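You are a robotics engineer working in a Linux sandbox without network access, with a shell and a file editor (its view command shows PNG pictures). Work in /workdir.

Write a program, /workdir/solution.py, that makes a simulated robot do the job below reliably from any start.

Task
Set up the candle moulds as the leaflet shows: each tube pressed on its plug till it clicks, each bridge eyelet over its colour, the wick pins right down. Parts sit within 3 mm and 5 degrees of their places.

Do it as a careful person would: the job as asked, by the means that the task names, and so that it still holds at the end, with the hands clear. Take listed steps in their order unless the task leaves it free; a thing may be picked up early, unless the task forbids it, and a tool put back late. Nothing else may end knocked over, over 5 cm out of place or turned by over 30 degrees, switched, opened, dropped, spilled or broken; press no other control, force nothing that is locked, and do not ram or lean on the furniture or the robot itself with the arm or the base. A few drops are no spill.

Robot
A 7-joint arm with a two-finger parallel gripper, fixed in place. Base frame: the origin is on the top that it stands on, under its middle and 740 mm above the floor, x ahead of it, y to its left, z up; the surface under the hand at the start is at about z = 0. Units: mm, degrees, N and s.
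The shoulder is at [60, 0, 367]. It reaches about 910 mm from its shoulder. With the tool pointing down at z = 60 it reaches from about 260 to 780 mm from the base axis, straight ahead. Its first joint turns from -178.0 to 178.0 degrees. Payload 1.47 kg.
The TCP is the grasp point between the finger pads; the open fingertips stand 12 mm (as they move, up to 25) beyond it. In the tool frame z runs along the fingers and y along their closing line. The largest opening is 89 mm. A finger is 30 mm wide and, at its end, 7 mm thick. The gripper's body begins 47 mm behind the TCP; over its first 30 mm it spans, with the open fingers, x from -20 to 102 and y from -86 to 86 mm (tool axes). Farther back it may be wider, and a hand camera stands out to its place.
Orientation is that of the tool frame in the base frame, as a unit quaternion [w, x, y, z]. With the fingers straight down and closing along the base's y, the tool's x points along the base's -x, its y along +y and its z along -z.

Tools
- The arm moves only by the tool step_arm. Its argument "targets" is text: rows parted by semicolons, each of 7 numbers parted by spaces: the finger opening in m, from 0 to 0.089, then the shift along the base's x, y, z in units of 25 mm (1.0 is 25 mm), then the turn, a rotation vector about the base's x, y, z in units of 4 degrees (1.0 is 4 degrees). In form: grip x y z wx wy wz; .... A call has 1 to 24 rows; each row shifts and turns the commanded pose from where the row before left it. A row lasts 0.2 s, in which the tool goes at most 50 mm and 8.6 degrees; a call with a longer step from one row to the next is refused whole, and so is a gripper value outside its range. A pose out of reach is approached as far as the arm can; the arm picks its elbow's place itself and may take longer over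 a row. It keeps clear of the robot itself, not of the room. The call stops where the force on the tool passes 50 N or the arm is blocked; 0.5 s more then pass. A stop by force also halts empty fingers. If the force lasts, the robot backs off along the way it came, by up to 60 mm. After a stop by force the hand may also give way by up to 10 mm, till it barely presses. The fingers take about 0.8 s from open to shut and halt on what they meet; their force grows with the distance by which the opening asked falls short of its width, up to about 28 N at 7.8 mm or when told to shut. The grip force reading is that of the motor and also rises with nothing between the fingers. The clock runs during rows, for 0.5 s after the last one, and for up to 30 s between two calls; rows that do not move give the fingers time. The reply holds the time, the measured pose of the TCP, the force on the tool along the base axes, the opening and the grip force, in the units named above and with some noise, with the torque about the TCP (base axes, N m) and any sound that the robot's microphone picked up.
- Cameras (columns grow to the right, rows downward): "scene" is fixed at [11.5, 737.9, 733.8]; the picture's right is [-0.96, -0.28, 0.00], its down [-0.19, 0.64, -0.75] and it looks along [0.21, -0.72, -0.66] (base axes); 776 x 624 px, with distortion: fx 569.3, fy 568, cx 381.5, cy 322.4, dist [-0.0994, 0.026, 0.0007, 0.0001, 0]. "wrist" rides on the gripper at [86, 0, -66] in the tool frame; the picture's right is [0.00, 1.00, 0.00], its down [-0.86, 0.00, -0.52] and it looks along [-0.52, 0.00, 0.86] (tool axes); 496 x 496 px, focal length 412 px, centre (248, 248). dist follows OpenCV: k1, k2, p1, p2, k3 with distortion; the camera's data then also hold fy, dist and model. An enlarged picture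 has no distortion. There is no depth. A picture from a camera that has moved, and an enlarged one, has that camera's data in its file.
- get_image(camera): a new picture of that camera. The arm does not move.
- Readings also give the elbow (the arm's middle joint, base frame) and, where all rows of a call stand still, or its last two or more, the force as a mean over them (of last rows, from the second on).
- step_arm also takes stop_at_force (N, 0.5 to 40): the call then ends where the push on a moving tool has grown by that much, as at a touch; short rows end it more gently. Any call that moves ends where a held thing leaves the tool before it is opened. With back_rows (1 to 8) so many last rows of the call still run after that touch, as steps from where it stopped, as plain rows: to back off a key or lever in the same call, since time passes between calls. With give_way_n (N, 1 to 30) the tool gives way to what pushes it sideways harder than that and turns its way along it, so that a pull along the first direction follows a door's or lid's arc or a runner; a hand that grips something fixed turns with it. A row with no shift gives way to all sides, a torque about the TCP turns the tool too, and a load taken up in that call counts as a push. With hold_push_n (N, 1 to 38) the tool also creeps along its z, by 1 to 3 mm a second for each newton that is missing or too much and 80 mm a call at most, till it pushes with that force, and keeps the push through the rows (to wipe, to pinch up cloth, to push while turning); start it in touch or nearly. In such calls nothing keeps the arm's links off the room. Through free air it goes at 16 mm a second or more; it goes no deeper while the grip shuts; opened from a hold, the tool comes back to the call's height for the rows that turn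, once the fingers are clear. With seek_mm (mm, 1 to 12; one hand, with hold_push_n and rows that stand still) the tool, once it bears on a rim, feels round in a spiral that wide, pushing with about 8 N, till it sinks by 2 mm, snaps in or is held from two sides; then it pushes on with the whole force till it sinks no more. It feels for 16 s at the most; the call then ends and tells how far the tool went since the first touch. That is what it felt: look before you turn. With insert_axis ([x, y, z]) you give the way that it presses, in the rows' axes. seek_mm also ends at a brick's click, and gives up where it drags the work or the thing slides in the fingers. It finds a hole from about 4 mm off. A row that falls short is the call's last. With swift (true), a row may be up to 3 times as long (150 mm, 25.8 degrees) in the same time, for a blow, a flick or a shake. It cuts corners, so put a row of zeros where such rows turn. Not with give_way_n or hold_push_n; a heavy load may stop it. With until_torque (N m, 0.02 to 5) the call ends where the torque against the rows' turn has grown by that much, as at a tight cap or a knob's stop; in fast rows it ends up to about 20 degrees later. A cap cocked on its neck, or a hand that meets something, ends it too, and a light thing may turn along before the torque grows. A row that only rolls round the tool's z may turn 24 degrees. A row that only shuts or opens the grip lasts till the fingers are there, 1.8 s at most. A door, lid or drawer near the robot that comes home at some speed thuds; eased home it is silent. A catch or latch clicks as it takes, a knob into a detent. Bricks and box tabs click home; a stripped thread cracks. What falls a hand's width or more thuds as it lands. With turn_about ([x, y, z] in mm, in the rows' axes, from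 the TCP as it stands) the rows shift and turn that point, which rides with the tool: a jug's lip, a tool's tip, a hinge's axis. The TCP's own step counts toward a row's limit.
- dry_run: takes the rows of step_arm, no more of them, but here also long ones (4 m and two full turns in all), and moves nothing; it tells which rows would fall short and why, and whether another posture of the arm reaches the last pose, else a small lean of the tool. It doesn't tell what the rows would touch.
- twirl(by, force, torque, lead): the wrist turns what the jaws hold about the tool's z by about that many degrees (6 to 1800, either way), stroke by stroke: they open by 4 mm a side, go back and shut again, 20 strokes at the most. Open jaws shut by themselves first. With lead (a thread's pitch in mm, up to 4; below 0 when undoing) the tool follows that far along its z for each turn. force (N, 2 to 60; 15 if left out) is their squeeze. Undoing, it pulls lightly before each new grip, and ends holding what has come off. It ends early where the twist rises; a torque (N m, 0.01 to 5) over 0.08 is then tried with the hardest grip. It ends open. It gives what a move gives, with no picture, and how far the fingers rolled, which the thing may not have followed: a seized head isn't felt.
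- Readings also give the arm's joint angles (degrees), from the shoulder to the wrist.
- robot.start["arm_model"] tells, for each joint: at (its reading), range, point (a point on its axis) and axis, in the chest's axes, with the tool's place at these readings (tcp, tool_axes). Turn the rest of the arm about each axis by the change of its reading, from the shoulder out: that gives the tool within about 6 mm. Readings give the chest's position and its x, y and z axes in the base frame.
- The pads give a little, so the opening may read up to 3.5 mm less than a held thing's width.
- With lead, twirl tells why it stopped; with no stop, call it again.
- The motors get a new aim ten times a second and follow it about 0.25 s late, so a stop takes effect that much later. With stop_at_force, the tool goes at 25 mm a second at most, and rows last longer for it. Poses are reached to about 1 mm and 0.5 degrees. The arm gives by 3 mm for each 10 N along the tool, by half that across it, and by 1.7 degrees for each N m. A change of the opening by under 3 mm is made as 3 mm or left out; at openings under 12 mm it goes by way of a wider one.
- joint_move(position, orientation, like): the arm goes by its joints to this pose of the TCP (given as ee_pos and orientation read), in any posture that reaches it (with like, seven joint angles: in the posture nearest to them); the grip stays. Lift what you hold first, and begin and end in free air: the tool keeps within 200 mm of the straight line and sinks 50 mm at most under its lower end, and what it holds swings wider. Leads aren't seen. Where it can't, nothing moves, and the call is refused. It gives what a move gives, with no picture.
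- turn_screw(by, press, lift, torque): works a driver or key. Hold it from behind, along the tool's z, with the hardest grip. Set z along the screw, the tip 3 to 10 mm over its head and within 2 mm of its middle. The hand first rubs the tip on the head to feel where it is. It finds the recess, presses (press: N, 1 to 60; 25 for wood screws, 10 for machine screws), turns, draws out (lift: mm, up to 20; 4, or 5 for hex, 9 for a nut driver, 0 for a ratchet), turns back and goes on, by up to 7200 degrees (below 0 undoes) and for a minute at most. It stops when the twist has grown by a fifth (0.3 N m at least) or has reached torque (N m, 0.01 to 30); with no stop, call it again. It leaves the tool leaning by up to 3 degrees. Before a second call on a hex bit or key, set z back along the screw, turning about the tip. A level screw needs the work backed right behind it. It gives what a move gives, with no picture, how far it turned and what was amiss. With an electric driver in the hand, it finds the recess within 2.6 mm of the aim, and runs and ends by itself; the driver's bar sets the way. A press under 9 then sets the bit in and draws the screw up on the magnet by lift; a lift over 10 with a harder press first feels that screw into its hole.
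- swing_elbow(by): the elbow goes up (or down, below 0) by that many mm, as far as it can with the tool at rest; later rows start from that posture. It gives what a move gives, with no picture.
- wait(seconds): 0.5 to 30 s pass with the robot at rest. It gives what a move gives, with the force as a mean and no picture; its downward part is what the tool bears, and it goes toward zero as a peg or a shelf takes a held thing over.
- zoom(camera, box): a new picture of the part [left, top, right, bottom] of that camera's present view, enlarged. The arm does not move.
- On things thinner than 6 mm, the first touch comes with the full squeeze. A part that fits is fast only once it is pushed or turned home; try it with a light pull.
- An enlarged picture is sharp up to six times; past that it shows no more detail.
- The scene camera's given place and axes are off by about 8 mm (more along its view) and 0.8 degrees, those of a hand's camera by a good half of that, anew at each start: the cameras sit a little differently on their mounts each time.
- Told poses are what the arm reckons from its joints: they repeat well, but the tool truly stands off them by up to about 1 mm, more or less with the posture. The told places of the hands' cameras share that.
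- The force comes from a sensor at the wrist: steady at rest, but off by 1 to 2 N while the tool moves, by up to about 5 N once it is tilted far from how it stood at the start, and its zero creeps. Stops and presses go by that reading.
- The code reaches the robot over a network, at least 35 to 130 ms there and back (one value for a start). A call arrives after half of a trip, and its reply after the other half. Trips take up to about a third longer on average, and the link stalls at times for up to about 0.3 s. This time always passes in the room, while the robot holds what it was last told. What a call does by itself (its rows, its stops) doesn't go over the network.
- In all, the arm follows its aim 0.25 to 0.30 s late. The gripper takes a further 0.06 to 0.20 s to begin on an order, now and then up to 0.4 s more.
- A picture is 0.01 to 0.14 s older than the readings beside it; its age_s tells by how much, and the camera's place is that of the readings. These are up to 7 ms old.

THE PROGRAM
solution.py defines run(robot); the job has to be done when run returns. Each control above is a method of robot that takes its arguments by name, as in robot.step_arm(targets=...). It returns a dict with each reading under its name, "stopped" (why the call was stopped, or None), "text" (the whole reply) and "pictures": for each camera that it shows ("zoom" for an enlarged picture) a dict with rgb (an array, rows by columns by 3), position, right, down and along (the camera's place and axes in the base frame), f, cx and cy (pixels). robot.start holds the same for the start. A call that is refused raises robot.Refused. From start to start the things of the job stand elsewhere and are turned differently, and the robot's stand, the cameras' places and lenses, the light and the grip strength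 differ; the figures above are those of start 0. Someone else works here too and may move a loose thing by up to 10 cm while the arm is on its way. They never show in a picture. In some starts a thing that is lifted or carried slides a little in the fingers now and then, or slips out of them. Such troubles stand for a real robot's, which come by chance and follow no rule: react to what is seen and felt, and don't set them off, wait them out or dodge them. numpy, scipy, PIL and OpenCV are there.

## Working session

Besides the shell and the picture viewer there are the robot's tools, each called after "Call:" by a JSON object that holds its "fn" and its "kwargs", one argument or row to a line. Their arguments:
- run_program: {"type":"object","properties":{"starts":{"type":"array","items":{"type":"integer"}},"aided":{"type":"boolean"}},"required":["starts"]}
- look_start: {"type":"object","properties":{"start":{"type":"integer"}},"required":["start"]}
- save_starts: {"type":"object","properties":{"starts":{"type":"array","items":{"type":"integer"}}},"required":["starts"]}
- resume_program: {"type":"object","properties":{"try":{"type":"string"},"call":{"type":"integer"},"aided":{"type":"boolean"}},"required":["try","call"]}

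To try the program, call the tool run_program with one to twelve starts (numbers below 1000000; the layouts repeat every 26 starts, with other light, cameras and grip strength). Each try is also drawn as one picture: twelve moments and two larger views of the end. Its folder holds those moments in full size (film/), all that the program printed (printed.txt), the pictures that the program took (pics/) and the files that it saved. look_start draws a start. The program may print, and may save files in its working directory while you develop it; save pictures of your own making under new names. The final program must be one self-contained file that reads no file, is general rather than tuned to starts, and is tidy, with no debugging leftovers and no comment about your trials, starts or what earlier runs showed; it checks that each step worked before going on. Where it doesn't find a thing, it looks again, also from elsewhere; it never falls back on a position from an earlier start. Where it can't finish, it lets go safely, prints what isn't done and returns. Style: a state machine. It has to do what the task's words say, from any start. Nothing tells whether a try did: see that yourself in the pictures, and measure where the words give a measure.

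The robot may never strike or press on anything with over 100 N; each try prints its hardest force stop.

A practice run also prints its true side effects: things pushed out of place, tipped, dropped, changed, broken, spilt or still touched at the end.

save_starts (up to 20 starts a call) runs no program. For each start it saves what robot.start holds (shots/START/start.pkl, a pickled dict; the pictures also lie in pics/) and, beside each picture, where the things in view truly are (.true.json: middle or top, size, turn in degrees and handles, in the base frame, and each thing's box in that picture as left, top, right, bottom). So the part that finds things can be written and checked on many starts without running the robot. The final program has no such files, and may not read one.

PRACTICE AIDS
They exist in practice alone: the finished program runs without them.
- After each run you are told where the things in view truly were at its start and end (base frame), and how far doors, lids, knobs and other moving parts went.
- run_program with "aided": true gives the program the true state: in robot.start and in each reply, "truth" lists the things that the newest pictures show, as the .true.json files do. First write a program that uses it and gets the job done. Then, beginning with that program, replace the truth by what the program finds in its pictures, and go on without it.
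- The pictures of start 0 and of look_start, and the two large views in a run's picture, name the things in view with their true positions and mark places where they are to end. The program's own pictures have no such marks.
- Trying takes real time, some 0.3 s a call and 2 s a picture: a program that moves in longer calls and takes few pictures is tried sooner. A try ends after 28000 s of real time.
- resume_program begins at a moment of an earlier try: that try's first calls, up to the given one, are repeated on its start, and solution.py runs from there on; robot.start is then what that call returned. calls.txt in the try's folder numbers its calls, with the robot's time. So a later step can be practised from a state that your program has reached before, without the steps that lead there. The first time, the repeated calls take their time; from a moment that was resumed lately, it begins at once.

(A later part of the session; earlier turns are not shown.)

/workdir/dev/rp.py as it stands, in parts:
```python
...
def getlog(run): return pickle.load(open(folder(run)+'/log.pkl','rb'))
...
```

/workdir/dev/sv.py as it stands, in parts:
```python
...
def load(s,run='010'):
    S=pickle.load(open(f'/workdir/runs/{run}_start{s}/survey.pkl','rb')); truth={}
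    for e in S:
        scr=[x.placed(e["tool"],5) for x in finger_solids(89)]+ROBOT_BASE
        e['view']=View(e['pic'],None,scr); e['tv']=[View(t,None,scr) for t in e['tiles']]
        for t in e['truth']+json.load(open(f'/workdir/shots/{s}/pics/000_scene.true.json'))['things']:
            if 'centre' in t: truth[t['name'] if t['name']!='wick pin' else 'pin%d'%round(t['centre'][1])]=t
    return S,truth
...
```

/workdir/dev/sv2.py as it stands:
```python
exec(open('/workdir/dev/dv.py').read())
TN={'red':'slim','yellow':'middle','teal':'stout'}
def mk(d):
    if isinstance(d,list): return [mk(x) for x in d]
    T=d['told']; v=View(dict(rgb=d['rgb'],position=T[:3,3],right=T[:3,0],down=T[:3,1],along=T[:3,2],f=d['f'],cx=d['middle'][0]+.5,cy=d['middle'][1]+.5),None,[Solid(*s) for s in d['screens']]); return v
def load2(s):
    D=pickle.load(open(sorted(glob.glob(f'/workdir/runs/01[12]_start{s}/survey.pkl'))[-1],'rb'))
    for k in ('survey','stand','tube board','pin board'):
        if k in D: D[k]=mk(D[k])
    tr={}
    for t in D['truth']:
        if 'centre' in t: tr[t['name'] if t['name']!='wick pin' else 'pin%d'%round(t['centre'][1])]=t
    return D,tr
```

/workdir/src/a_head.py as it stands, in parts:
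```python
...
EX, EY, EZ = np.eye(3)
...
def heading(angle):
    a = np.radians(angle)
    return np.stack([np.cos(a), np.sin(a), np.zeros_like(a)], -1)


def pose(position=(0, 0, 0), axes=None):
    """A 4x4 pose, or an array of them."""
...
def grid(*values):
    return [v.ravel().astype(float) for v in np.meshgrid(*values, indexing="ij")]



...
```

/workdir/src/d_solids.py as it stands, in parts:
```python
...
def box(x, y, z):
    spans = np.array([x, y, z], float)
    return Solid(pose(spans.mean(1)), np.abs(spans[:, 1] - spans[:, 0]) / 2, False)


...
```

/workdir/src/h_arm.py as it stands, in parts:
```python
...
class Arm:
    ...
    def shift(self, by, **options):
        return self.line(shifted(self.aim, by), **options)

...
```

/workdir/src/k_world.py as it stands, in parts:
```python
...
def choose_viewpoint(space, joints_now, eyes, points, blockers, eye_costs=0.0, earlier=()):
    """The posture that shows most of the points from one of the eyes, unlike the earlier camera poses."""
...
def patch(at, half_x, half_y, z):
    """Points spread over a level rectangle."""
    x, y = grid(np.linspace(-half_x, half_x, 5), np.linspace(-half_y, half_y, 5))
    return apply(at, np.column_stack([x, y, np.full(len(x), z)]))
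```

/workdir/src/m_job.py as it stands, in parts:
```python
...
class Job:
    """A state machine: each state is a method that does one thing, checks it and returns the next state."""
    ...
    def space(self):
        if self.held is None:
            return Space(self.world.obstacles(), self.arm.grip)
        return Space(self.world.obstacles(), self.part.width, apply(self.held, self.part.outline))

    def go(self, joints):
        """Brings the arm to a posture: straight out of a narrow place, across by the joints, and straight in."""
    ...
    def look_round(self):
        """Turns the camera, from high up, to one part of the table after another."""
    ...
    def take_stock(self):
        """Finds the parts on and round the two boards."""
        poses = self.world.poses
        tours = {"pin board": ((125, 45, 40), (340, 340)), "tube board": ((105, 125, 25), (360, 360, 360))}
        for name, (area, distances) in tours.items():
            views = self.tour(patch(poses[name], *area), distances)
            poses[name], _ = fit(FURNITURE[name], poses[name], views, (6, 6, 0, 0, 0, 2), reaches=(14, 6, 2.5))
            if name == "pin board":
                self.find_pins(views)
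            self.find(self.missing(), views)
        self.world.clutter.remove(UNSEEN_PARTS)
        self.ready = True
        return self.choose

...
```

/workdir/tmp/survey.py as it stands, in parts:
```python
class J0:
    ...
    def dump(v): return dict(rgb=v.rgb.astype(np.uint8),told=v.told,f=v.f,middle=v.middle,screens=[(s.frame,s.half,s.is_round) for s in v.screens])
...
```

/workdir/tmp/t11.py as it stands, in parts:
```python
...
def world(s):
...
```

View /workdir/tmp/a.png

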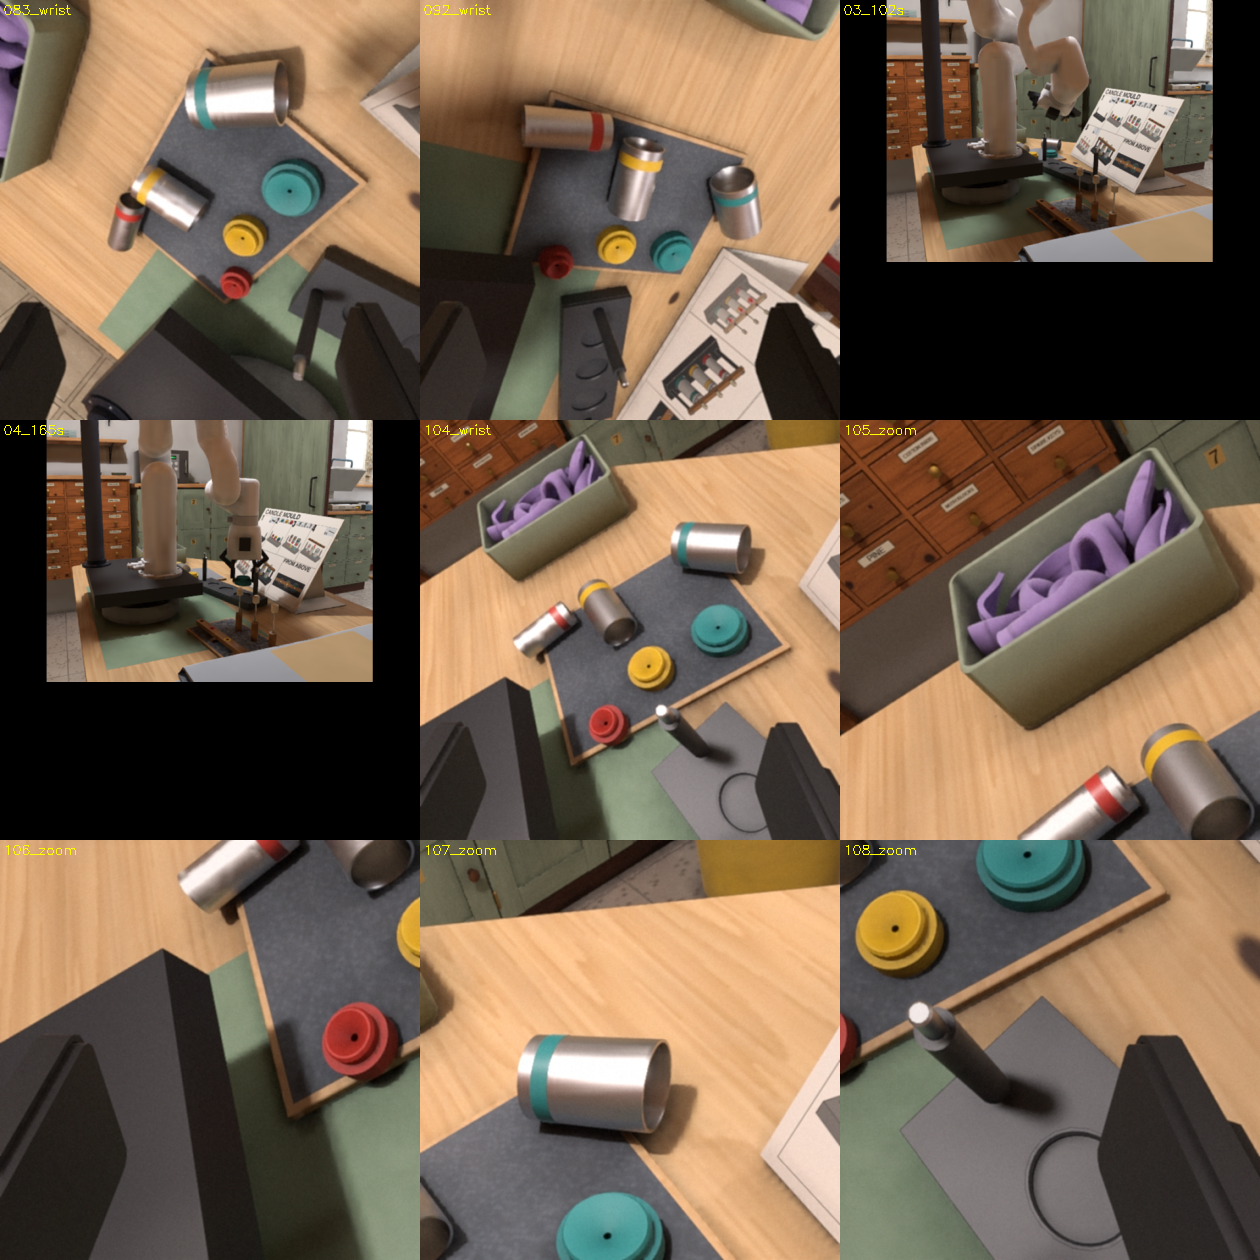

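```bash
cd /workdir && cat dev/build.py && cat > tmp/creep.py <<'EOF'
import pickle as _p
def run(robot):
    job=Job(robot); arm=job.arm
    arm.shift(max(0, 420 - arm.tool[2, 3]) * EZ, step=40)
    tb=None
    for _ in job.look_round():
        r=robot.get_image(camera='wrist')
        t=[t for t in r['truth'] if t['name']=='tube board']
        if t: tb=t[0]; break
    key=[k for k in ('middle','top') if k in tb][0]
    c=np.array(tb[key],float)
    job.world.clutter=[box((-1500,1500),(-1500,1500),(0,280))]
    pts=patch(pose(c*[1,1,0]),150,150,20)
    lean,side=grid((5,15,27),np.arange(0,360,30))
    eyes=c+520*(heading(side)*np.sin(np.radians(lean))[:,None]+np.cos(np.radians(lean))[:,None]*EZ)
    job.go(choose_viewpoint(job.space(),arm.joints,eyes,pts,[]))
    log=[]
    r=robot.get_image(camera='wrist'); log.append((r['time_s'],r['truth'],''))
    for i in range(40):
        r=robot.wait(seconds=10); h=r.get('heard','')
        if i%4==3: r=robot.get_image(camera='wrist')
        log.append((r['time_s'],r.get('truth'),h))
    _p.dump((robot.start['truth'],log),open('creep.pkl','wb'))
EOF
python dev/build.py tmp/creep.py
```

```text
import glob,sys
src=''.join(open(n).read() for n in sorted(glob.glob('/workdir/src/*.py')))
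for extra in sys.argv[1:]: src+='\n\n'+open(extra).read()
compile(src,'solution.py','exec')
open('/workdir/solution.py','w').write(src); print(len(src.splitlines()),'lines')
1887 lines
```

Call:
{"fn": "run_program", "kwargs": {
  "starts": [5,3,7],
  "aided": true
}}

```text
start 5: the program crashed; ended at 21 s after 17 calls; force stops 0; side effects: none; picture: runs/016_start5/film.png
truly, at the start (base frame, mm): candle mould stand middle [281.0, 0.0, 62.0], turned -74.0 degrees; wick pin middle [183.0, -246.0, 63.0], turned -83.0 degrees; yellow mould plug middle [240.0, 205.0, 19.0], turned -90.0 degrees; wick pin middle [190.0, -306.0, 63.0], turned -83.0 degrees; teal mould plug middle [315.0, 205.0, 19.0], turned -90.0 degrees; wick pin middle [198.0, -366.0, 63.0], turned -83.0 degrees; pin bridge middle [121.0, -314.0, 21.0], turned -83.0 degrees; middle mould tube middle [224.0, 289.0, 28.0], turned -172.0 degrees; stout mould tube middle [355.0, 289.0, 32.0], turned 43.0 degrees; pin board middle [156.0, -309.0, 27.0], turned -83.0 degrees; teal t-shirt middle [390.0, -513.0, 30.0], its own corners (two of the hem, then the upper outer ends) [[336.0, -529.0, 1.0], [349.0, -467.0, 1.0], [372.0, -417.0, 1.0], [435.0, -531.0, 1.0]], the middle of its top edge [378.0, -462.0, 33.0], 21% lying open
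truly, at the end (base frame, mm): candle mould stand middle [281.0, 0.0, 62.0], turned -74.0 degrees; red mould plug middle [181.0, 174.0, 19.0], turned -95.0 degrees; wick pin middle [183.0, -246.0, 63.0], turned -83.0 degrees; yellow mould plug middle [240.0, 205.0, 19.0], turned -90.0 degrees; wick pin middle [190.0, -306.0, 63.0], turned -83.0 degrees; teal mould plug middle [315.0, 205.0, 19.0], turned -90.0 degrees; wick pin middle [198.0, -366.0, 63.0], turned -83.0 degrees; pin bridge middle [121.0, -314.0, 21.0], turned -83.0 degrees; slim mould tube middle [148.0, 317.0, 24.0], turned -74.0 degrees; middle mould tube middle [224.0, 289.0, 28.0], turned -172.0 degrees; stout mould tube middle [355.0, 289.0, 32.0], turned 43.0 degrees
Traceback (most recent call last):
  File "solution.py", line 1874, in run
    key=[k for k in ('middle','top') if k in tb][0]
                                        ^^^^^^^
TypeError: argument of type 'NoneType' is not iterable

start 3: the program crashed; ended at 19 s after 16 calls; force stops 0; side effects: none; picture: runs/016_start3/film.png
truly, at the start (base frame, mm): candle mould stand middle [463.0, 18.0, 62.0], turned -135.0 degrees; red mould plug middle [591.0, 226.0, 19.0], turned -178.0 degrees; wick pin middle [252.0, -110.0, 63.0], turned -139.0 degrees; yellow mould plug middle [605.0, 121.0, 19.0], turned 62.0 degrees; wick pin middle [207.0, -149.0, 63.0], turned -139.0 degrees; teal mould plug middle [677.0, 89.0, 18.0], turned -32.0 degrees; wick pin middle [161.0, -188.0, 63.0], turned -139.0 degrees; pin bridge middle [162.0, -96.0, 21.0], turned -139.0 degrees; slim mould tube middle [571.0, 294.0, 24.0], turned -58.0 degrees; middle mould tube middle [661.0, 251.0, 43.0], turned -135.0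 degrees; stout mould tube middle [714.0, 198.0, 43.0], turned -135.0 degrees; leaflet middle [633.0, -152.0, 133.0], turned -135.0 degrees; pin board middle [185.0, -122.0, 27.0], turned -139.0 degrees
truly, at the end (base frame, mm): candle mould stand middle [463.0, 18.0, 62.0], turned -135.0 degrees; red mould plug middle [591.0, 226.0, 19.0], turned -178.0 degrees; wick pin middle [252.0, -110.0, 63.0], turned -139.0 degrees; yellow mould plug middle [605.0, 121.0, 19.0], turned 62.0 degrees; wick pin middle [207.0, -149.0, 63.0], turned -139.0 degrees; teal mould plug middle [677.0, 89.0, 18.0], turned -32.0 degrees; wick pin middle [161.0, -188.0, 63.0], turned -139.0 degrees; pin bridge middle [162.0, -96.0, 21.0], turned -139.0 degrees; slim mould tube middle [571.0, 294.0, 24.0], turned -58.0 degrees; middle mould tube middle [661.0, 251.0, 43.0], turned -135.0 degrees; stout mould tube middle [714.0, 198.0, 43.0], turned -135.0 degrees
Traceback (most recent call last):
  File "solution.py", line 1874, in run
    key=[k for k in ('middle','top') if k in tb][0]
                                        ^^^^^^^
TypeError: argument of type 'NoneType' is not iterable

start 7: the program crashed; ended at 20 s after 16 calls; force stops 0; side effects: none; picture: runs/016_start7/film.png
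truly, at the start (base frame, mm): candle mould stand middle [306.0, 162.0, 62.0], turned -180.0 degrees; red mould plug middle [223.0, 336.0, 19.0], turned -87.0 degrees; wick pin middle [275.0, -96.0, 63.0], turned -94.0 degrees; yellow mould plug middle [298.0, 341.0, 19.0], turned -87.0 degrees; wick pin middle [271.0, -156.0, 63.0], turned -94.0 degrees; teal mould plug middle [406.0, 350.0, 19.0], turned 170.0 degrees; wick pin middle [267.0, -216.0, 63.0], turned -94.0 degrees; pin bridge middle [202.0, -151.0, 21.0], turned -94.0 degrees; slim mould tube middle [194.0, 440.0, 24.0], turned -58.0 degrees; middle mould tube middle [289.0, 401.0, 28.0], turned -67.0 degrees; stout mould tube middle [368.0, 435.0, 43.0], turned -87.0 degrees; tube board middle [301.0, 386.0, 4.0], turned -87.0 degrees; leaflet middle [553.0, 160.0, 133.0], turned -89.0 degrees
truly, at the end (base frame, mm): candle mould stand middle [306.0, 162.0, 62.0], turned -180.0 degrees; red mould plug middle [223.0, 336.0, 19.0], turned -87.0 degrees; wick pin middle [275.0, -96.0, 63.0], turned -94.0 degrees; yellow mould plug middle [298.0, 341.0, 19.0], turned -87.0 degrees; wick pin middle [271.0, -156.0, 63.0], turned -94.0 degrees; teal mould plug middle [406.0, 350.0, 19.0], turned 170.0 degrees; wick pin middle [267.0, -216.0, 63.0], turned -94.0 degrees; pin bridge middle [202.0, -151.0, 21.0], turned -94.0 degrees; slim mould tube middle [194.0, 440.0, 24.0], turned -58.0 degrees; middle mould tube middle [289.0, 401.0, 28.0], turned -67.0 degrees; stout mould tube middle [368.0, 435.0, 43.0], turned -87.0 degrees
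Traceback (most recent call last):
  File "solution.py", line 1874, in run
    key=[k for k in ('middle','top') if k in tb][0]
                                        ^^^^^^^
TypeError: argument of type 'NoneType' is not iterable
```

```bash
cd /workdir && sed -i "s/t\['name'\]=='tube board'/t['name']=='middle mould tube'/" tmp/creep.py && python dev/build.py tmp/creep.py
```

```text
1887 lines
```

Call:
{"fn": "run_program", "kwargs": {
  "starts": [5,3],
  "aided": true
}}

```text
start 5: the program crashed; ended at 7 s after 5 calls; force stops 0; side effects: none; picture: runs/017_start5/film.png
truly, at the start (base frame, mm): candle mould stand middle [281.0, 0.0, 62.0], turned -74.0 degrees; wick pin middle [183.0, -246.0, 63.0], turned -83.0 degrees; yellow mould plug middle [240.0, 205.0, 19.0], turned -90.0 degrees; wick pin middle [190.0, -306.0, 63.0], turned -83.0 degrees; teal mould plug middle [315.0, 205.0, 19.0], turned -90.0 degrees; wick pin middle [198.0, -366.0, 63.0], turned -83.0 degrees; pin bridge middle [121.0, -314.0, 21.0], turned -83.0 degrees; middle mould tube middle [224.0, 289.0, 28.0], turned -172.0 degrees; stout mould tube middle [355.0, 289.0, 32.0], turned 43.0 degrees; pin board middle [156.0, -309.0, 27.0], turned -83.0 degrees; teal t-shirt middle [390.0, -513.0, 30.0], its own corners (two of the hem, then the upper outer ends) [[336.0, -529.0, 1.0], [349.0, -467.0, 1.0], [372.0, -417.0, 1.0], [435.0, -531.0, 1.0]], the middle of its top edge [378.0, -462.0, 33.0], 21% lying open
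truly, at the end (base frame, mm): candle mould stand middle [281.0, 0.0, 62.0], turned -74.0 degrees; wick pin middle [183.0, -246.0, 63.0], turned -83.0 degrees; yellow mould plug middle [240.0, 205.0, 19.0], turned -90.0 degrees; wick pin middle [190.0, -306.0, 63.0], turned -83.0 degrees; teal mould plug middle [315.0, 205.0, 19.0], turned -90.0 degrees; wick pin middle [198.0, -366.0, 63.0], turned -83.0 degrees; pin bridge middle [121.0, -314.0, 21.0], turned -83.0 degrees; middle mould tube middle [224.0, 289.0, 28.0], turned -172.0 degrees; stout mould tube middle [355.0, 289.0, 32.0], turned 43.0 degrees
Traceback (most recent call last):
  File "solution.py", line 1874, in run
    key=[k for k in ('middle','top') if k in tb][0]
        ~~~~~~~~~~~~~~~~~~~~~~~~~~~~~~~~~~~~~~~~^^^
IndexError: list index out of range

start 3: the program crashed; ended at 6 s after 4 calls; force stops 0; side effects: none; picture: runs/017_start3/film.png
truly, at the start (base frame, mm): candle mould stand middle [463.0, 18.0, 62.0], turned -135.0 degrees; red mould plug middle [591.0, 226.0, 19.0], turned -178.0 degrees; wick pin middle [252.0, -110.0, 63.0], turned -139.0 degrees; yellow mould plug middle [605.0, 121.0, 19.0], turned 62.0 degrees; wick pin middle [207.0, -149.0, 63.0], turned -139.0 degrees; teal mould plug middle [677.0, 89.0, 18.0], turned -32.0 degrees; wick pin middle [161.0, -188.0, 63.0], turned -139.0 degrees; pin bridge middle [162.0, -96.0, 21.0], turned -139.0 degrees; slim mould tube middle [571.0, 294.0, 24.0], turned -58.0 degrees; middle mould tube middle [661.0, 251.0, 43.0], turned -135.0 degrees; stout mould tube middle [714.0, 198.0, 43.0], turned -135.0 degrees; leaflet middle [633.0, -152.0, 133.0], turned -135.0 degrees; pin board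 middle [185.0, -122.0, 27.0], turned -139.0 degrees
truly, at the end (base frame, mm): candle mould stand middle [463.0, 18.0, 62.0], turned -135.0 degrees; red mould plug middle [591.0, 226.0, 19.0], turned -178.0 degrees; wick pin middle [252.0, -110.0, 63.0], turned -139.0 degrees; yellow mould plug middle [605.0, 121.0, 19.0], turned 62.0 degrees; wick pin middle [207.0, -149.0, 63.0], turned -139.0 degrees; teal mould plug middle [677.0, 89.0, 18.0], turned -32.0 degrees; wick pin middle [161.0, -188.0, 63.0], turned -139.0 degrees; pin bridge middle [162.0, -96.0, 21.0], turned -139.0 degrees; slim mould tube middle [571.0, 294.0, 24.0], turned -58.0 degrees; middle mould tube middle [661.0, 251.0, 43.0], turned -135.0 degrees; stout mould tube middle [714.0, 198.0, 43.0], turned -135.0 degrees
Traceback (most recent call last):
  File "solution.py", line 1874, in run
    key=[k for k in ('middle','top') if k in tb][0]
        ~~~~~~~~~~~~~~~~~~~~~~~~~~~~~~~~~~~~~~~~^^^
IndexError: list index out of range
```

```bash
cd /workdir && ls shots/5 shots/5/pics | head; python - <<'EOF'
import json,glob
f=glob.glob('/workdir/shots/5/**/*.true.json',recursive=True)[0]
t=json.load(open(f)); print(json.dumps(t)[:700])
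EOF
grep -n "truth" dev/sv2.py tmp/t7.py | head
```

```text
shots/5:
pics
start.pkl

shots/5/pics:
000_scene.json
000_scene.png
000_scene.true.json
000_wrist.json
000_wrist.png
{"time_s": 0.0, "things": [{"name": "candle mould stand", "centre": [281.0, 0.0, 62.0], "size": [264.0, 84.0, 124.0], "yaw": -74.0, "tilt": 0, "foot_top_z": [0.0, 124.0], "box": [452, 158, 496, 257]}, {"name": "wick pin", "centre": [183.0, -246.0, 63.0], "size": [15.0, 15.0, 110.0], "yaw": -83.0, "tilt": 1, "foot_top_z": [8.0, 118.0], "box": [356, 60, 397, 92]}, {"name": "yellow mould plug", "centre": [240.0, 205.0, 19.0], "size": [43.0, 43.0, 22.0], "yaw": -90.0, "tilt": 0, "foot_top_z": [8.0, 30.0]}, {"name": "wick pin", "centre": [190.0, -306.0, 63.0], "size": [15.0, 15.0, 110.0], "yaw": -83.0, "tilt": 1, "foot_top_z": [8.0, 118.0], "box": [261, 73, 288, 105]}, {"name": "teal mould plug",
dev/sv2.py:11:    for t in D['truth']:
```

```bash
cd /workdir && sed -i "s/key=\[k for k in ('middle','top') if k in tb\]\[0\]/key='centre'/" tmp/creep.py && python dev/build.py tmp/creep.py
```

```text
1887 lines
```

Call:
{"fn": "run_program", "kwargs": {
  "starts": [5,3],
  "aided": true
}}

```text
start 5: the program crashed; ended at 12 s after 9 calls; force stops 0; side effects: none; picture: runs/018_start5/film.png
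truly, at the start (base frame, mm): candle mould stand middle [281.0, 0.0, 62.0], turned -74.0 degrees; wick pin middle [183.0, -246.0, 63.0], turned -83.0 degrees; yellow mould plug middle [240.0, 205.0, 19.0], turned -90.0 degrees; wick pin middle [190.0, -306.0, 63.0], turned -83.0 degrees; teal mould plug middle [315.0, 205.0, 19.0], turned -90.0 degrees; wick pin middle [198.0, -366.0, 63.0], turned -83.0 degrees; pin bridge middle [121.0, -314.0, 21.0], turned -83.0 degrees; middle mould tube middle [224.0, 289.0, 28.0], turned -172.0 degrees; stout mould tube middle [355.0, 289.0, 32.0], turned 43.0 degrees; pin board middle [156.0, -309.0, 27.0], turned -83.0 degrees; teal t-shirt middle [390.0, -513.0, 30.0], its own corners (two of the hem, then the upper outer ends) [[336.0, -529.0, 1.0], [349.0, -467.0, 1.0], [372.0, -417.0, 1.0], [435.0, -531.0, 1.0]], the middle of its top edge [378.0, -462.0, 33.0], 21% lying open
truly, at the end (base frame, mm): candle mould stand middle [281.0, 0.0, 62.0], turned -74.0 degrees; red mould plug middle [181.0, 174.0, 19.0], turned -95.0 degrees; wick pin middle [183.0, -246.0, 63.0], turned -83.0 degrees; yellow mould plug middle [240.0, 205.0, 19.0], turned -90.0 degrees; wick pin middle [190.0, -306.0, 63.0], turned -83.0 degrees; teal mould plug middle [315.0, 205.0, 19.0], turned -90.0 degrees; wick pin middle [198.0, -366.0, 63.0], turned -83.0 degrees; pin bridge middle [121.0, -314.0, 21.0], turned -83.0 degrees; slim mould tube middle [148.0, 317.0, 24.0], turned -74.0 degrees; middle mould tube middle [224.0, 289.0, 28.0], turned -172.0 degrees; stout mould tube middle [355.0, 289.0, 32.0], turned 43.0 degrees; tube board middle [245.0, 250.0, 4.0], turned -90.0 degrees; leaflet middle [490.0, -1.0, 133.0], turned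 -92.0 degrees
Traceback (most recent call last):
  File "solution.py", line 1882, in run
    r=robot.get_image(camera='wrist'); log.append((r['time_s'],r['truth'],''))
                                                   ~^^^^^^^^^^
KeyError: 'time_s'

start 3: the program crashed; ended at 10 s after 7 calls; force stops 0; side effects: none; picture: runs/018_start3/film.png
truly, at the start (base frame, mm): candle mould stand middle [463.0, 18.0, 62.0], turned -135.0 degrees; red mould plug middle [591.0, 226.0, 19.0], turned -178.0 degrees; wick pin middle [252.0, -110.0, 63.0], turned -139.0 degrees; yellow mould plug middle [605.0, 121.0, 19.0], turned 62.0 degrees; wick pin middle [207.0, -149.0, 63.0], turned -139.0 degrees; teal mould plug middle [677.0, 89.0, 18.0], turned -32.0 degrees; wick pin middle [161.0, -188.0, 63.0], turned -139.0 degrees; pin bridge middle [162.0, -96.0, 21.0], turned -139.0 degrees; slim mould tube middle [571.0, 294.0, 24.0], turned -58.0 degrees; middle mould tube middle [661.0, 251.0, 43.0], turned -135.0 degrees; stout mould tube middle [714.0, 198.0, 43.0], turned -135.0 degrees; leaflet middle [633.0, -152.0, 133.0], turned -135.0 degrees; pin board middle [185.0, -122.0, 27.0], turned -139.0 degrees
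truly, at the end (base frame, mm): candle mould stand middle [463.0, 18.0, 62.0], turned -135.0 degrees; red mould plug middle [591.0, 226.0, 19.0], turned -178.0 degrees; wick pin middle [252.0, -110.0, 63.0], turned -139.0 degrees; yellow mould plug middle [605.0, 121.0, 19.0], turned 62.0 degrees; wick pin middle [207.0, -149.0, 63.0], turned -139.0 degrees; teal mould plug middle [677.0, 89.0, 18.0], turned -32.0 degrees; wick pin middle [161.0, -188.0, 63.0], turned -139.0 degrees; pin bridge middle [162.0, -96.0, 21.0], turned -139.0 degrees; slim mould tube middle [571.0, 294.0, 24.0], turned -58.0 degrees; middle mould tube middle [661.0, 251.0, 43.0], turned -135.0 degrees; stout mould tube middle [714.0, 198.0, 43.0], turned -135.0 degrees
Traceback (most recent call last):
  File "solution.py", line 1882, in run
    r=robot.get_image(camera='wrist'); log.append((r['time_s'],r['truth'],''))
                                                   ~^^^^^^^^^^
KeyError: 'time_s'
```

```bash
cd /workdir && sed -i "s/r\['time_s'\]/r.get('time_s')/g" tmp/creep.py && python dev/build.py tmp/creep.py
```

```text
1887 lines
```

Call:
{"fn": "run_program", "kwargs": {
  "starts": [5],
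  "aided": true
}}

```text
start 5: the program ran to its end; ended at 435 s after 59 calls; force stops 0; side effects: none; picture: runs/019_start5/film.png
truly, at the start (base frame, mm): candle mould stand middle [281.0, 0.0, 62.0], turned -74.0 degrees; wick pin middle [183.0, -246.0, 63.0], turned -83.0 degrees; yellow mould plug middle [240.0, 205.0, 19.0], turned -90.0 degrees; wick pin middle [190.0, -306.0, 63.0], turned -83.0 degrees; teal mould plug middle [315.0, 205.0, 19.0], turned -90.0 degrees; wick pin middle [198.0, -366.0, 63.0], turned -83.0 degrees; pin bridge middle [121.0, -314.0, 21.0], turned -83.0 degrees; middle mould tube middle [224.0, 289.0, 28.0], turned -172.0 degrees; stout mould tube middle [355.0, 289.0, 32.0], turned 43.0 degrees; pin board middle [156.0, -309.0, 27.0], turned -83.0 degrees; teal t-shirt middle [390.0, -513.0, 30.0], its own corners (two of the hem, then the upper outer ends) [[336.0, -529.0, 1.0], [349.0, -467.0, 1.0], [372.0, -417.0, 1.0], [435.0, -531.0, 1.0]], the middle of its top edge [378.0, -462.0, 33.0], 21% lying open
truly, at the end (base frame, mm): candle mould stand middle [281.0, 0.0, 62.0], turned -74.0 degrees; red mould plug middle [181.0, 174.0, 19.0], turned -95.0 degrees; wick pin middle [183.0, -246.0, 63.0], turned -83.0 degrees; yellow mould plug middle [240.0, 205.0, 19.0], turned -90.0 degrees; wick pin middle [190.0, -306.0, 63.0], turned -83.0 degrees; teal mould plug middle [315.0, 205.0, 19.0], turned -90.0 degrees; wick pin middle [198.0, -366.0, 63.0], turned -83.0 degrees; pin bridge middle [121.0, -314.0, 21.0], turned -83.0 degrees; slim mould tube middle [148.0, 317.0, 24.0], turned -74.0 degrees; middle mould tube middle [224.0, 289.0, 28.0], turned -172.0 degrees; stout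 mould tube middle [355.0, 289.0, 32.0], turned 43.0 degrees; tube board middle [245.0, 250.0, 4.0], turned -90.0 degrees; leaflet middle [490.0, -1.0, 133.0], turned -92.0 degrees
```

```bash
cd /workdir && python - <<'EOF'
import pickle
s,log=pickle.load(open('runs/019_start5/creep.pkl','rb'))
for t,tr,h in log[:3]+log[-2:]:
    print(t,h,None if tr is None else [(x['name'][:6],x['centre'],x['yaw'],x['tilt']) for x in tr if 'tube' in x['name']])
EOF
cat > tmp/stop.py <<'EOF'
_lg=Job.let_go
def _stop(self): _lg(self); return None
Job.let_go=_stop
EOF
python dev/build.py tmp/stop.py dev/wrap.py
```

```text
None  [('slim m', [148.0, 317.0, 24.0], -74.0, 90), ('middle', [224.0, 289.0, 28.0], -172.0, 90), ('stout ', [355.0, 289.0, 32.0], 43.0, 90), ('tube b', [245.0, 250.0, 4.0], -90.0, 0)]
22.8  [('slim m', [148.0, 317.0, 24.0], -74.0, 90), ('middle', [224.0, 289.0, 28.0], -172.0, 90), ('stout ', [355.0, 289.0, 32.0], 43.0, 90), ('tube b', [245.0, 250.0, 4.0], -90.0, 0)]
33.3  [('slim m', [148.0, 317.0, 24.0], -74.0, 90), ('middle', [224.0, 289.0, 28.0], -172.0, 90), ('stout ', [355.0, 289.0, 32.0], 43.0, 90), ('tube b', [245.0, 250.0, 4.0], -90.0, 0)]
424.6  [('slim m', [148.0, 317.0, 24.0], -74.0, 90), ('middle', [224.0, 289.0, 28.0], -172.0, 90), ('stout ', [355.0, 289.0, 32.0], 43.0, 90), ('tube b', [245.0, 250.0, 4.0], -90.0, 0)]
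None  [('slim m', [148.0, 317.0, 24.0], -74.0, 90), ('middle', [224.0, 289.0, 28.0], -172.0, 90), ('stout ', [355.0, 289.0, 32.0], 43.0, 90), ('tube b', [245.0, 250.0, 4.0], -90.0, 0)]
1920 lines
```

Call:
{"fn": "run_program", "kwargs": {
  "starts": [5],
  "aided": true
}}

```text
start 5: the program ran to its end; ended at 169 s after 127 calls; force stops 0; side effects: cm tube2 on the floor; picture: runs/020_start5/film.png
truly, at the start (base frame, mm): candle mould stand middle [281.0, 0.0, 62.0], turned -74.0 degrees; wick pin middle [183.0, -246.0, 63.0], turned -83.0 degrees; yellow mould plug middle [240.0, 205.0, 19.0], turned -90.0 degrees; wick pin middle [190.0, -306.0, 63.0], turned -83.0 degrees; teal mould plug middle [315.0, 205.0, 19.0], turned -90.0 degrees; wick pin middle [198.0, -366.0, 63.0], turned -83.0 degrees; pin bridge middle [121.0, -314.0, 21.0], turned -83.0 degrees; middle mould tube middle [224.0, 289.0, 28.0], turned -172.0 degrees; stout mould tube middle [355.0, 289.0, 32.0], turned 43.0 degrees; pin board middle [156.0, -309.0, 27.0], turned -83.0 degrees; teal t-shirt middle [390.0, -513.0, 30.0], its own corners (two of the hem, then the upper outer ends) [[336.0, -529.0, 1.0], [349.0, -467.0, 1.0], [372.0, -417.0, 1.0], [435.0, -531.0, 1.0]], the middle of its top edge [378.0, -462.0, 33.0], 21% lying open
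truly, at the end (base frame, mm): candle mould stand middle [281.0, 0.0, 62.0], turned -74.0 degrees; wick pin middle [183.0, -246.0, 63.0], turned -83.0 degrees; yellow mould plug middle [240.0, 205.0, 19.0], turned -90.0 degrees; wick pin middle [190.0, -306.0, 63.0], turned -83.0 degrees; teal mould plug middle [298.0, -64.0, 31.0], turned 121.0 degrees; wick pin middle [198.0, -366.0, 63.0], turned -83.0 degrees; pin bridge middle [121.0, -314.0, 21.0], turned -83.0 degrees; middle mould tube middle [228.0, 290.0, 28.0], turned 8.0 degrees; leaflet middle [490.0, -1.0, 133.0], turned -92.0 degrees; pin board middle [156.0, -309.0, 27.0], turned -83.0 degrees; tube board middle [245.0, 250.0, 4.0], turned -90.0 degrees
```

```bash
cd /workdir && cat runs/020_start5/trace.txt; python - <<'EOF'
import sys; sys.path.insert(0,'dev')
from rp import *
log=getlog('020_start5')
last={}
for i,(n,k,r) in enumerate(log):
    tr={t['name'][:12]:(t['centre'],t['yaw'],t['tilt']) for t in r.get('truth',[]) if 'tube' in t['name'] or 'plug' in t['name']}
    ch={a:b for a,b in tr.items() if last.get(a)!=b}
    last.update(tr)
    if ch or 88<i<112: print(i,n,r.get('time_s'),r.get('ee_pos'),ch, r.get('heard',''), [a[:4] for a in tr if 'mould t' in a or 'stout' in a or 'midd' in a])
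EOF
```

```text
1 20s survey 
18 55s calibrate  mount [3.0, -4.9, 1.2] [ 0.36 -0.11 -0.03] stand [280.7, -0.3] -74.5
49 101s take_stock  missing []
93 129s reach teal plug [0.99 d[-0.8, 0.4, 0.6] r1.2]
100 143s take teal plug open=49.2 lean=1
  !107 heard thud, thud F=[-0.1, 0.2, -0.4]
108 153s carry teal plug [0.83 d[1.1, -0.2, -0.6] r0.9]
116 165s put teal plug h=-0.1 calls=9
125 169s let_go teal plug [0.97 d[0.1, -0.3, 0.5] r0.1]
end 169s real 235s calls 128
0 start 0.0 [237.4, -324.7, 296.8] {'yellow mould': ([240.0, 205.0, 19.0], -90.0, 0), 'teal mould p': ([315.0, 205.0, 19.0], -90.0, 0), 'middle mould': ([224.0, 289.0, 28.0], -172.0, 90), 'stout mould ': ([355.0, 289.0, 32.0], 43.0, 90)}  ['midd', 'stou']
11 get_image None None {'red mould pl': ([181.0, 174.0, 19.0], -95.0, 0)}  ['midd', 'stou']
14 get_image None None {'slim mould t': ([148.0, 317.0, 24.0], -74.0, 90)}  ['slim', 'midd', 'stou']
18 joint_move 28.0 [369.9, -2.5, 228.4] {'tube board': ([245.0, 250.0, 4.0], -90.0, 0)}  ['slim', 'midd', 'stou']
89 zoom None None {}  ['slim', 'midd', 'stou']
90 zoom None None {}  ['slim', 'midd', 'stou']
91 zoom None None {}  ['slim', 'midd', 'stou']
92 zoom None None {}  ['slim', 'midd', 'stou']
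93 joint_move 121.9 [242.0, 57.1, 149.4] {}  ['slim', 'midd', 'stou']
94 joint_move 123.6 [315.9, 204.9, 167.5] {}  ['slim', 'midd', 'stou']
95 step_arm 125.2 [315.7, 204.1, 107.6] {}  ['slim', 'midd', 'stou']
96 wait 126.7 [315.7, 204.0, 107.8] {}  ['slim', 'midd', 'stou']
97 step_arm 127.7 [315.7, 204.0, 107.8] {}  ['slim', 'midd', 'stou']
98 step_arm 129.4 [315.7, 204.0, 107.7] {}  ['slim', 'midd', 'stou']
99 zoom None None {}  ['slim', 'midd', 'stou']
100 step_arm 130.7 [314.0, 205.9, 107.7] {}  ['slim', 'midd', 'stou']
101 step_arm 132.0 [314.4, 206.8, 108.6] {}  ['slim', 'midd', 'stou']
102 step_arm 133.2 [314.5, 206.8, 108.6] {}  ['slim', 'midd', 'stou']
103 step_arm 134.4 [313.8, 206.1, 107.6] {}  ['slim', 'midd', 'stou']
104 step_arm 138.1 [314.1, 204.4, 38.0] {}  ['slim', 'midd', 'stou']
105 step_arm 139.3 [314.2, 205.4, 37.9] {}  ['slim', 'midd', 'stou']
106 step_arm 140.9 [314.3, 205.5, 38.7] {'teal mould p': ([314.0, 205.0, 19.0], -90.0, 0), 'slim mould t': ([148.0, 314.0, 24.0], -79.0, 90), 'middle mould': ([228.0, 290.0, 28.0], 8.0, 90), 'stout mould ': ([434.0, 351.0, 24.0], -140.0, 90)}  ['slim', 'midd', 'stou']
107 step_arm 143.1 [313.8, 204.6, 89.8] {'teal mould p': ([314.0, 204.0, 70.0], -90.0, 0), 'stout mould ': ([592.0, 867.0, -712.0], -99.0, 86)} thud, thud ['slim', 'midd', 'stou']
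108 joint_move 144.9 [340.7, 59.6, 91.5] {'teal mould p': ([341.0, 59.0, 71.0], -165.0, 1), 'stout mould ': ([468.0, 1134.0, -716.0], 115.0, 90)}  ['slim', 'midd', 'stou']
109 joint_move 146.6 [298.5, -63.5, 90.2] {'teal mould p': ([298.0, -63.0, 70.0], 121.0, 1), 'stout mould ': ([379.0, 1328.0, -716.0], -65.0, 90)}  ['slim', 'midd', 'stou']
110 wait 148.1 [298.9, -63.7, 90.5] {'teal mould p': ([299.0, -64.0, 71.0], 121.0, 1), 'stout mould ': ([323.0, 1449.0, -716.0], -65.0, 90)}  ['slim', 'midd', 'stou']
111 step_arm 149.2 [298.9, -63.7, 90.5] {'stout mould ': ([299.0, 1502.0, -716.0], 115.0, 90)}  ['slim', 'midd', 'stou']
112 step_arm 150.4 [298.8, -63.7, 90.3] {'teal mould p': ([299.0, -64.0, 70.0], 120.0, 1), 'stout mould ': ([284.0, 1535.0, -716.0], 115.0, 90)}  ['slim', 'midd', 'stou']
113 step_arm 151.6 [298.9, -63.7, 90.3] {'teal mould p': ([299.0, -64.0, 71.0], 120.0, 1), 'stout mould ': ([282.0, 1540.0, -716.0], 115.0, 90)}  ['slim', 'midd', 'stou']
114 step_arm 152.8 [297.4, -64.0, 90.2] {'teal mould p': ([297.0, -64.0, 70.0], 121.0, 1)}  ['slim', 'midd', 'stou']
116 step_arm 154.2 [297.9, -64.2, 90.9] {'teal mould p': ([298.0, -64.0, 71.0], 121.0, 0)}  ['slim', 'midd', 'stou']
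117 step_arm 155.4 [298.0, -63.3, 90.8] {'teal mould p': ([298.0, -63.0, 71.0], 120.0, 0)}  ['slim', 'midd', 'stou']
118 step_arm 156.7 [298.2, -63.2, 90.6] {'teal mould p': ([298.0, -63.0, 71.0], 120.0, 1)}  ['slim', 'midd', 'stou']
119 step_arm 157.9 [297.8, -64.1, 91.6] {'teal mould p': ([297.0, -64.0, 72.0], 121.0, 0)}  ['slim', 'midd', 'stou']
120 step_arm 159.3 [297.5, -63.0, 59.8] {'teal mould p': ([297.0, -63.0, 40.0], 121.0, 0)}  ['slim', 'midd', 'stou']
121 step_arm 160.6 [298.1, -64.4, 59.5] {'teal mould p': ([298.0, -64.0, 40.0], 120.0, 0)}  ['slim', 'midd', 'stou']
122 step_arm 161.8 [298.2, -63.6, 60.3] {'teal mould p': ([298.0, -63.0, 40.0], 120.0, 1)}  ['slim', 'midd', 'stou']
123 step_arm 163.0 [297.9, -63.4, 60.0] {'teal mould p': ([298.0, -63.0, 40.0], 121.0, 0)}  ['slim', 'midd', 'stou']
124 step_arm 165.2 [298.0, -64.0, 50.7] {'teal mould p': ([298.0, -64.0, 31.0], 121.0, 0)}  ['slim', 'midd', 'stou']
```

```bash
cd /workdir && python - <<'EOF'
import sys; sys.path.insert(0,'dev')
from rp import *
log=getlog('020_start5')
for i in range(103,109):
    n,k,r=log[i]; print(i,n,str(k)[:150],r.get('wrist_force'),r.get('mean force'),r.get('moment'),r['opening'],r['grasp_force'])
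EOF
sed -n 104,108p runs/020_start5/calls.txt
cat > solution.py <<'EOF'
def run(robot):
    def show(tag,r):
        print(tag,r.get('time_s'),r['opening'],r['grasp_force'],r['wrist_force'],[(t['name'][:4],t['centre'],t['yaw']) for t in r.get('truth',[]) if 'mould tube' in t['name'] or 'teal m' in t['name']],r.get('heard',''))
    robot.get_image(camera='scene'); robot.get_image(camera='wrist')
    for g in (58,55,52,49,46,43):
        r=robot.step_arm(targets=f'{g/1000} 0 0 0 0 0 0;{g/1000} 0 0 0 0 0 0'); show(g,r)
        r=robot.wait(seconds=1.5); show(g,r)
EOF
```

```text
103 step_arm {'targets': '0.06700 -0.01193 -0.01529 -0.01721 0.03431 -0.00028 0.00857;0.06700 0.00000 0.00000 0.00000 0.00000 0.00000 0.00000;0.06700 0.00000 0.000 [-0.4, 0.1, 0.1] [-0.26, 0.17, 0.08] [-0.02, -0.06, 0.0] 67.0 0.1
104 step_arm {'targets': '0.06700 0.00100 -0.00234 -0.19998 0.00000 0.00000 -0.00000;0.06700 0.00100 -0.00234 -0.19998 0.00000 0.00000 -0.00000;0.06700 0.00100 -0. [-0.4, 0.1, 0.1] None [-0.02, -0.06, 0.01] 67.0 0.1
105 step_arm {'targets': '0.06700 0.02017 0.01659 0.02287 -0.00229 -0.01855 -0.02533;0.06700 0.00000 0.00000 0.00000 0.00000 0.00000 0.00000;0.06700 0.00000 0.0000 [-0.3, 0.2, 0.1] [-0.35, 0.16, 0.18] [-0.04, -0.05, 0.0] 67.0 0.1
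106 step_arm {'targets': '0.03900 0.00000 0.00000 0.00000 0.00000 0.00000 0.00000;0.03900 0.00000 0.00000 0.00000 0.00000 0.00000 0.00000;0.03900 0.00000 0.00000 0 [-0.3, 0.2, 0.5] [-0.36, 0.14, 0.3] [-0.05, -0.04, 0.01] 49.2 27.2
107 step_arm {'targets': '0.03900 0.00000 0.00000 0.41245 0.00000 0.00000 0.00000;0.03900 0.00000 0.00000 0.41245 0.00000 0.00000 0.00000;0.03900 0.00000 0.00000 0 [-0.1, 0.2, -0.4] None [-0.04, -0.03, 0.01] 49.2 26.8
108 joint_move {'position': [340.45548661123604, 59.61584619907965, 90.9429761437948], 'like': [12.097026554907913, 2.574756681447041, -0.19500133078591825, 165.5642 [-0.5, -0.1, -0.3] None [-0.01, -0.06, -0.01] 49.2 26.9
104 138.1 s step_arm
105 139.3 s step_arm
106 140.9 s step_arm
107 143.1 s step_arm
108 144.9 s joint_move
```

Call:
{"fn": "resume_program", "kwargs": {
  "try": "020_start5",
  "call": 105,
  "aided": true
}}

```text
start 5: the program ran to its end; ended at 159 s after 14 calls; force stops 0; side effects: cm tube2 on the floor; cm plug2 is still touched; picture: runs/021_start5/film.png
truly, at the start (base frame, mm): candle mould stand middle [281.0, 0.0, 62.0], turned -74.0 degrees; wick pin middle [183.0, -246.0, 63.0], turned -83.0 degrees; yellow mould plug middle [240.0, 205.0, 19.0], turned -90.0 degrees; wick pin middle [190.0, -306.0, 63.0], turned -83.0 degrees; teal mould plug middle [315.0, 205.0, 19.0], turned -90.0 degrees; wick pin middle [198.0, -366.0, 63.0], turned -83.0 degrees; pin bridge middle [121.0, -314.0, 21.0], turned -83.0 degrees; middle mould tube middle [224.0, 289.0, 28.0], turned -172.0 degrees; stout mould tube middle [355.0, 289.0, 32.0], turned 43.0 degrees; pin board middle [156.0, -309.0, 27.0], turned -83.0 degrees; teal t-shirt middle [390.0, -513.0, 30.0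], its own corners (two of the hem, then the upper outer ends) [[336.0, -529.0, 1.0], [349.0, -467.0, 1.0], [372.0, -417.0, 1.0], [435.0, -531.0, 1.0]], the middle of its top edge [378.0, -462.0, 33.0], 21% lying open
truly, at the end (base frame, mm): candle mould stand middle [281.0, 0.0, 62.0], turned -74.0 degrees; wick pin middle [183.0, -246.0, 63.0], turned -83.0 degrees; yellow mould plug middle [240.0, 205.0, 19.0], turned -90.0 degrees; wick pin middle [190.0, -306.0, 63.0], turned -83.0 degrees; teal mould plug middle [315.0, 205.0, 19.0], turned -90.0 degrees; wick pin middle [198.0, -366.0, 63.0], turned -83.0 degrees; pin bridge middle [121.0, -314.0, 21.0], turned -83.0 degrees; middle mould tube middle [220.0, 289.0, 28.0], turned -172.0 degrees; tube board middle [245.0, 250.0, 4.0], turned -90.0 degrees; leaflet middle [490.0, -1.0, 133.0], turned -92.0 degrees; green linen box middle [210.0, 520.0, 35.0], turned -90.0 degrees
58 140.7 58.1 0.1 [-0.3, 0.3, 0.1] [('teal', [315.0, 205.0, 19.0], -90.0), ('midd', [224.0, 289.0, 28.0], -172.0), ('stou', [355.0, 289.0, 32.0], 43.0)] 
58 142.7 58.1 0.1 [-0.4, 0.0, 0.2] [('teal', [315.0, 205.0, 19.0], -90.0), ('midd', [224.0, 289.0, 28.0], -172.0), ('stou', [355.0, 289.0, 32.0], 43.0)] 
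55 143.8 54.8 0.2 [-0.3, 0.2, 0.0] [('teal', [315.0, 205.0, 19.0], -90.0), ('midd', [224.0, 289.0, 28.0], -172.0), ('stou', [355.0, 289.0, 32.0], 43.0)] 
55 145.8 54.8 0.0 [-0.1, 0.2, 0.0] [('teal', [315.0, 205.0, 19.0], -90.0), ('midd', [224.0, 289.0, 28.0], -172.0), ('stou', [355.0, 289.0, 32.0], 43.0)] 
52 146.8 52.2 0.0 [-0.3, 0.0, 0.1] [('teal', [315.0, 205.0, 19.0], -90.0), ('midd', [224.0, 289.0, 28.0], -172.0), ('stou', [355.0, 289.0, 32.0], 43.0)] 
52 148.9 52.2 0.1 [-0.2, 0.2, 0.2] [('teal', [315.0, 205.0, 19.0], -90.0), ('midd', [224.0, 289.0, 28.0], -172.0), ('stou', [355.0, 289.0, 32.0], 43.0)] 
49 149.9 49.2 0.4 [-0.1, 0.6, 0.4] [('teal', [315.0, 205.0, 19.0], -90.0), ('midd', [220.0, 289.0, 28.0], -172.0), ('stou', [385.0, 312.0, 28.0], 40.0)] 
49 152.0 49.2 0.5 [0.1, 0.3, 0.7] [('teal', [314.0, 205.0, 19.0], -90.0), ('midd', [220.0, 289.0, 28.0], -172.0), ('stou', [465.0, 692.0, -695.0], -28.0)] thud, thud, thud
46 154.0 49.2 18.2 [-0.6, 0.4, 0.5] [('teal', [314.0, 205.0, 19.0], -90.0), ('midd', [220.0, 289.0, 28.0], -172.0), ('stou', [613.0, 643.0, -716.0], -5.0)] 
46 156.0 49.2 18.3 [-0.2, 0.4, 0.8] [('teal', [314.0, 205.0, 19.0], -90.0), ('midd', [220.0, 289.0, 28.0], -172.0), ('stou', [672.0, 637.0, -716.0], 175.0)] 
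43 157.1 49.2 27.6 [-0.3, 0.4, 0.6] [('teal', [314.0, 205.0, 19.0], -90.0), ('midd', [220.0, 289.0, 28.0], -172.0), ('stou', [673.0, 637.0, -716.0], 175.0)] 
43 159.1 49.2 26.8 [-0.1, 0.3, 0.6] [('teal', [315.0, 205.0, 19.0], -90.0), ('midd', [220.0, 289.0, 28.0], -172.0), ('stou', [673.0, 637.0, -716.0], 175.0)]
```

```bash
cd /workdir
cat > tmp/stop.py <<'EOF'
MOST_SETBACKS=5
_fp=Job.choose
def _stop(self):
    if all(t in self.done for t in self.tubes.values()): return None
    return _fp(self)
_stop.__name__='choose'
Job.choose=_stop
EOF
python dev/build.py tmp/stop.py dev/wrap.py
```

```text
1924 lines
```

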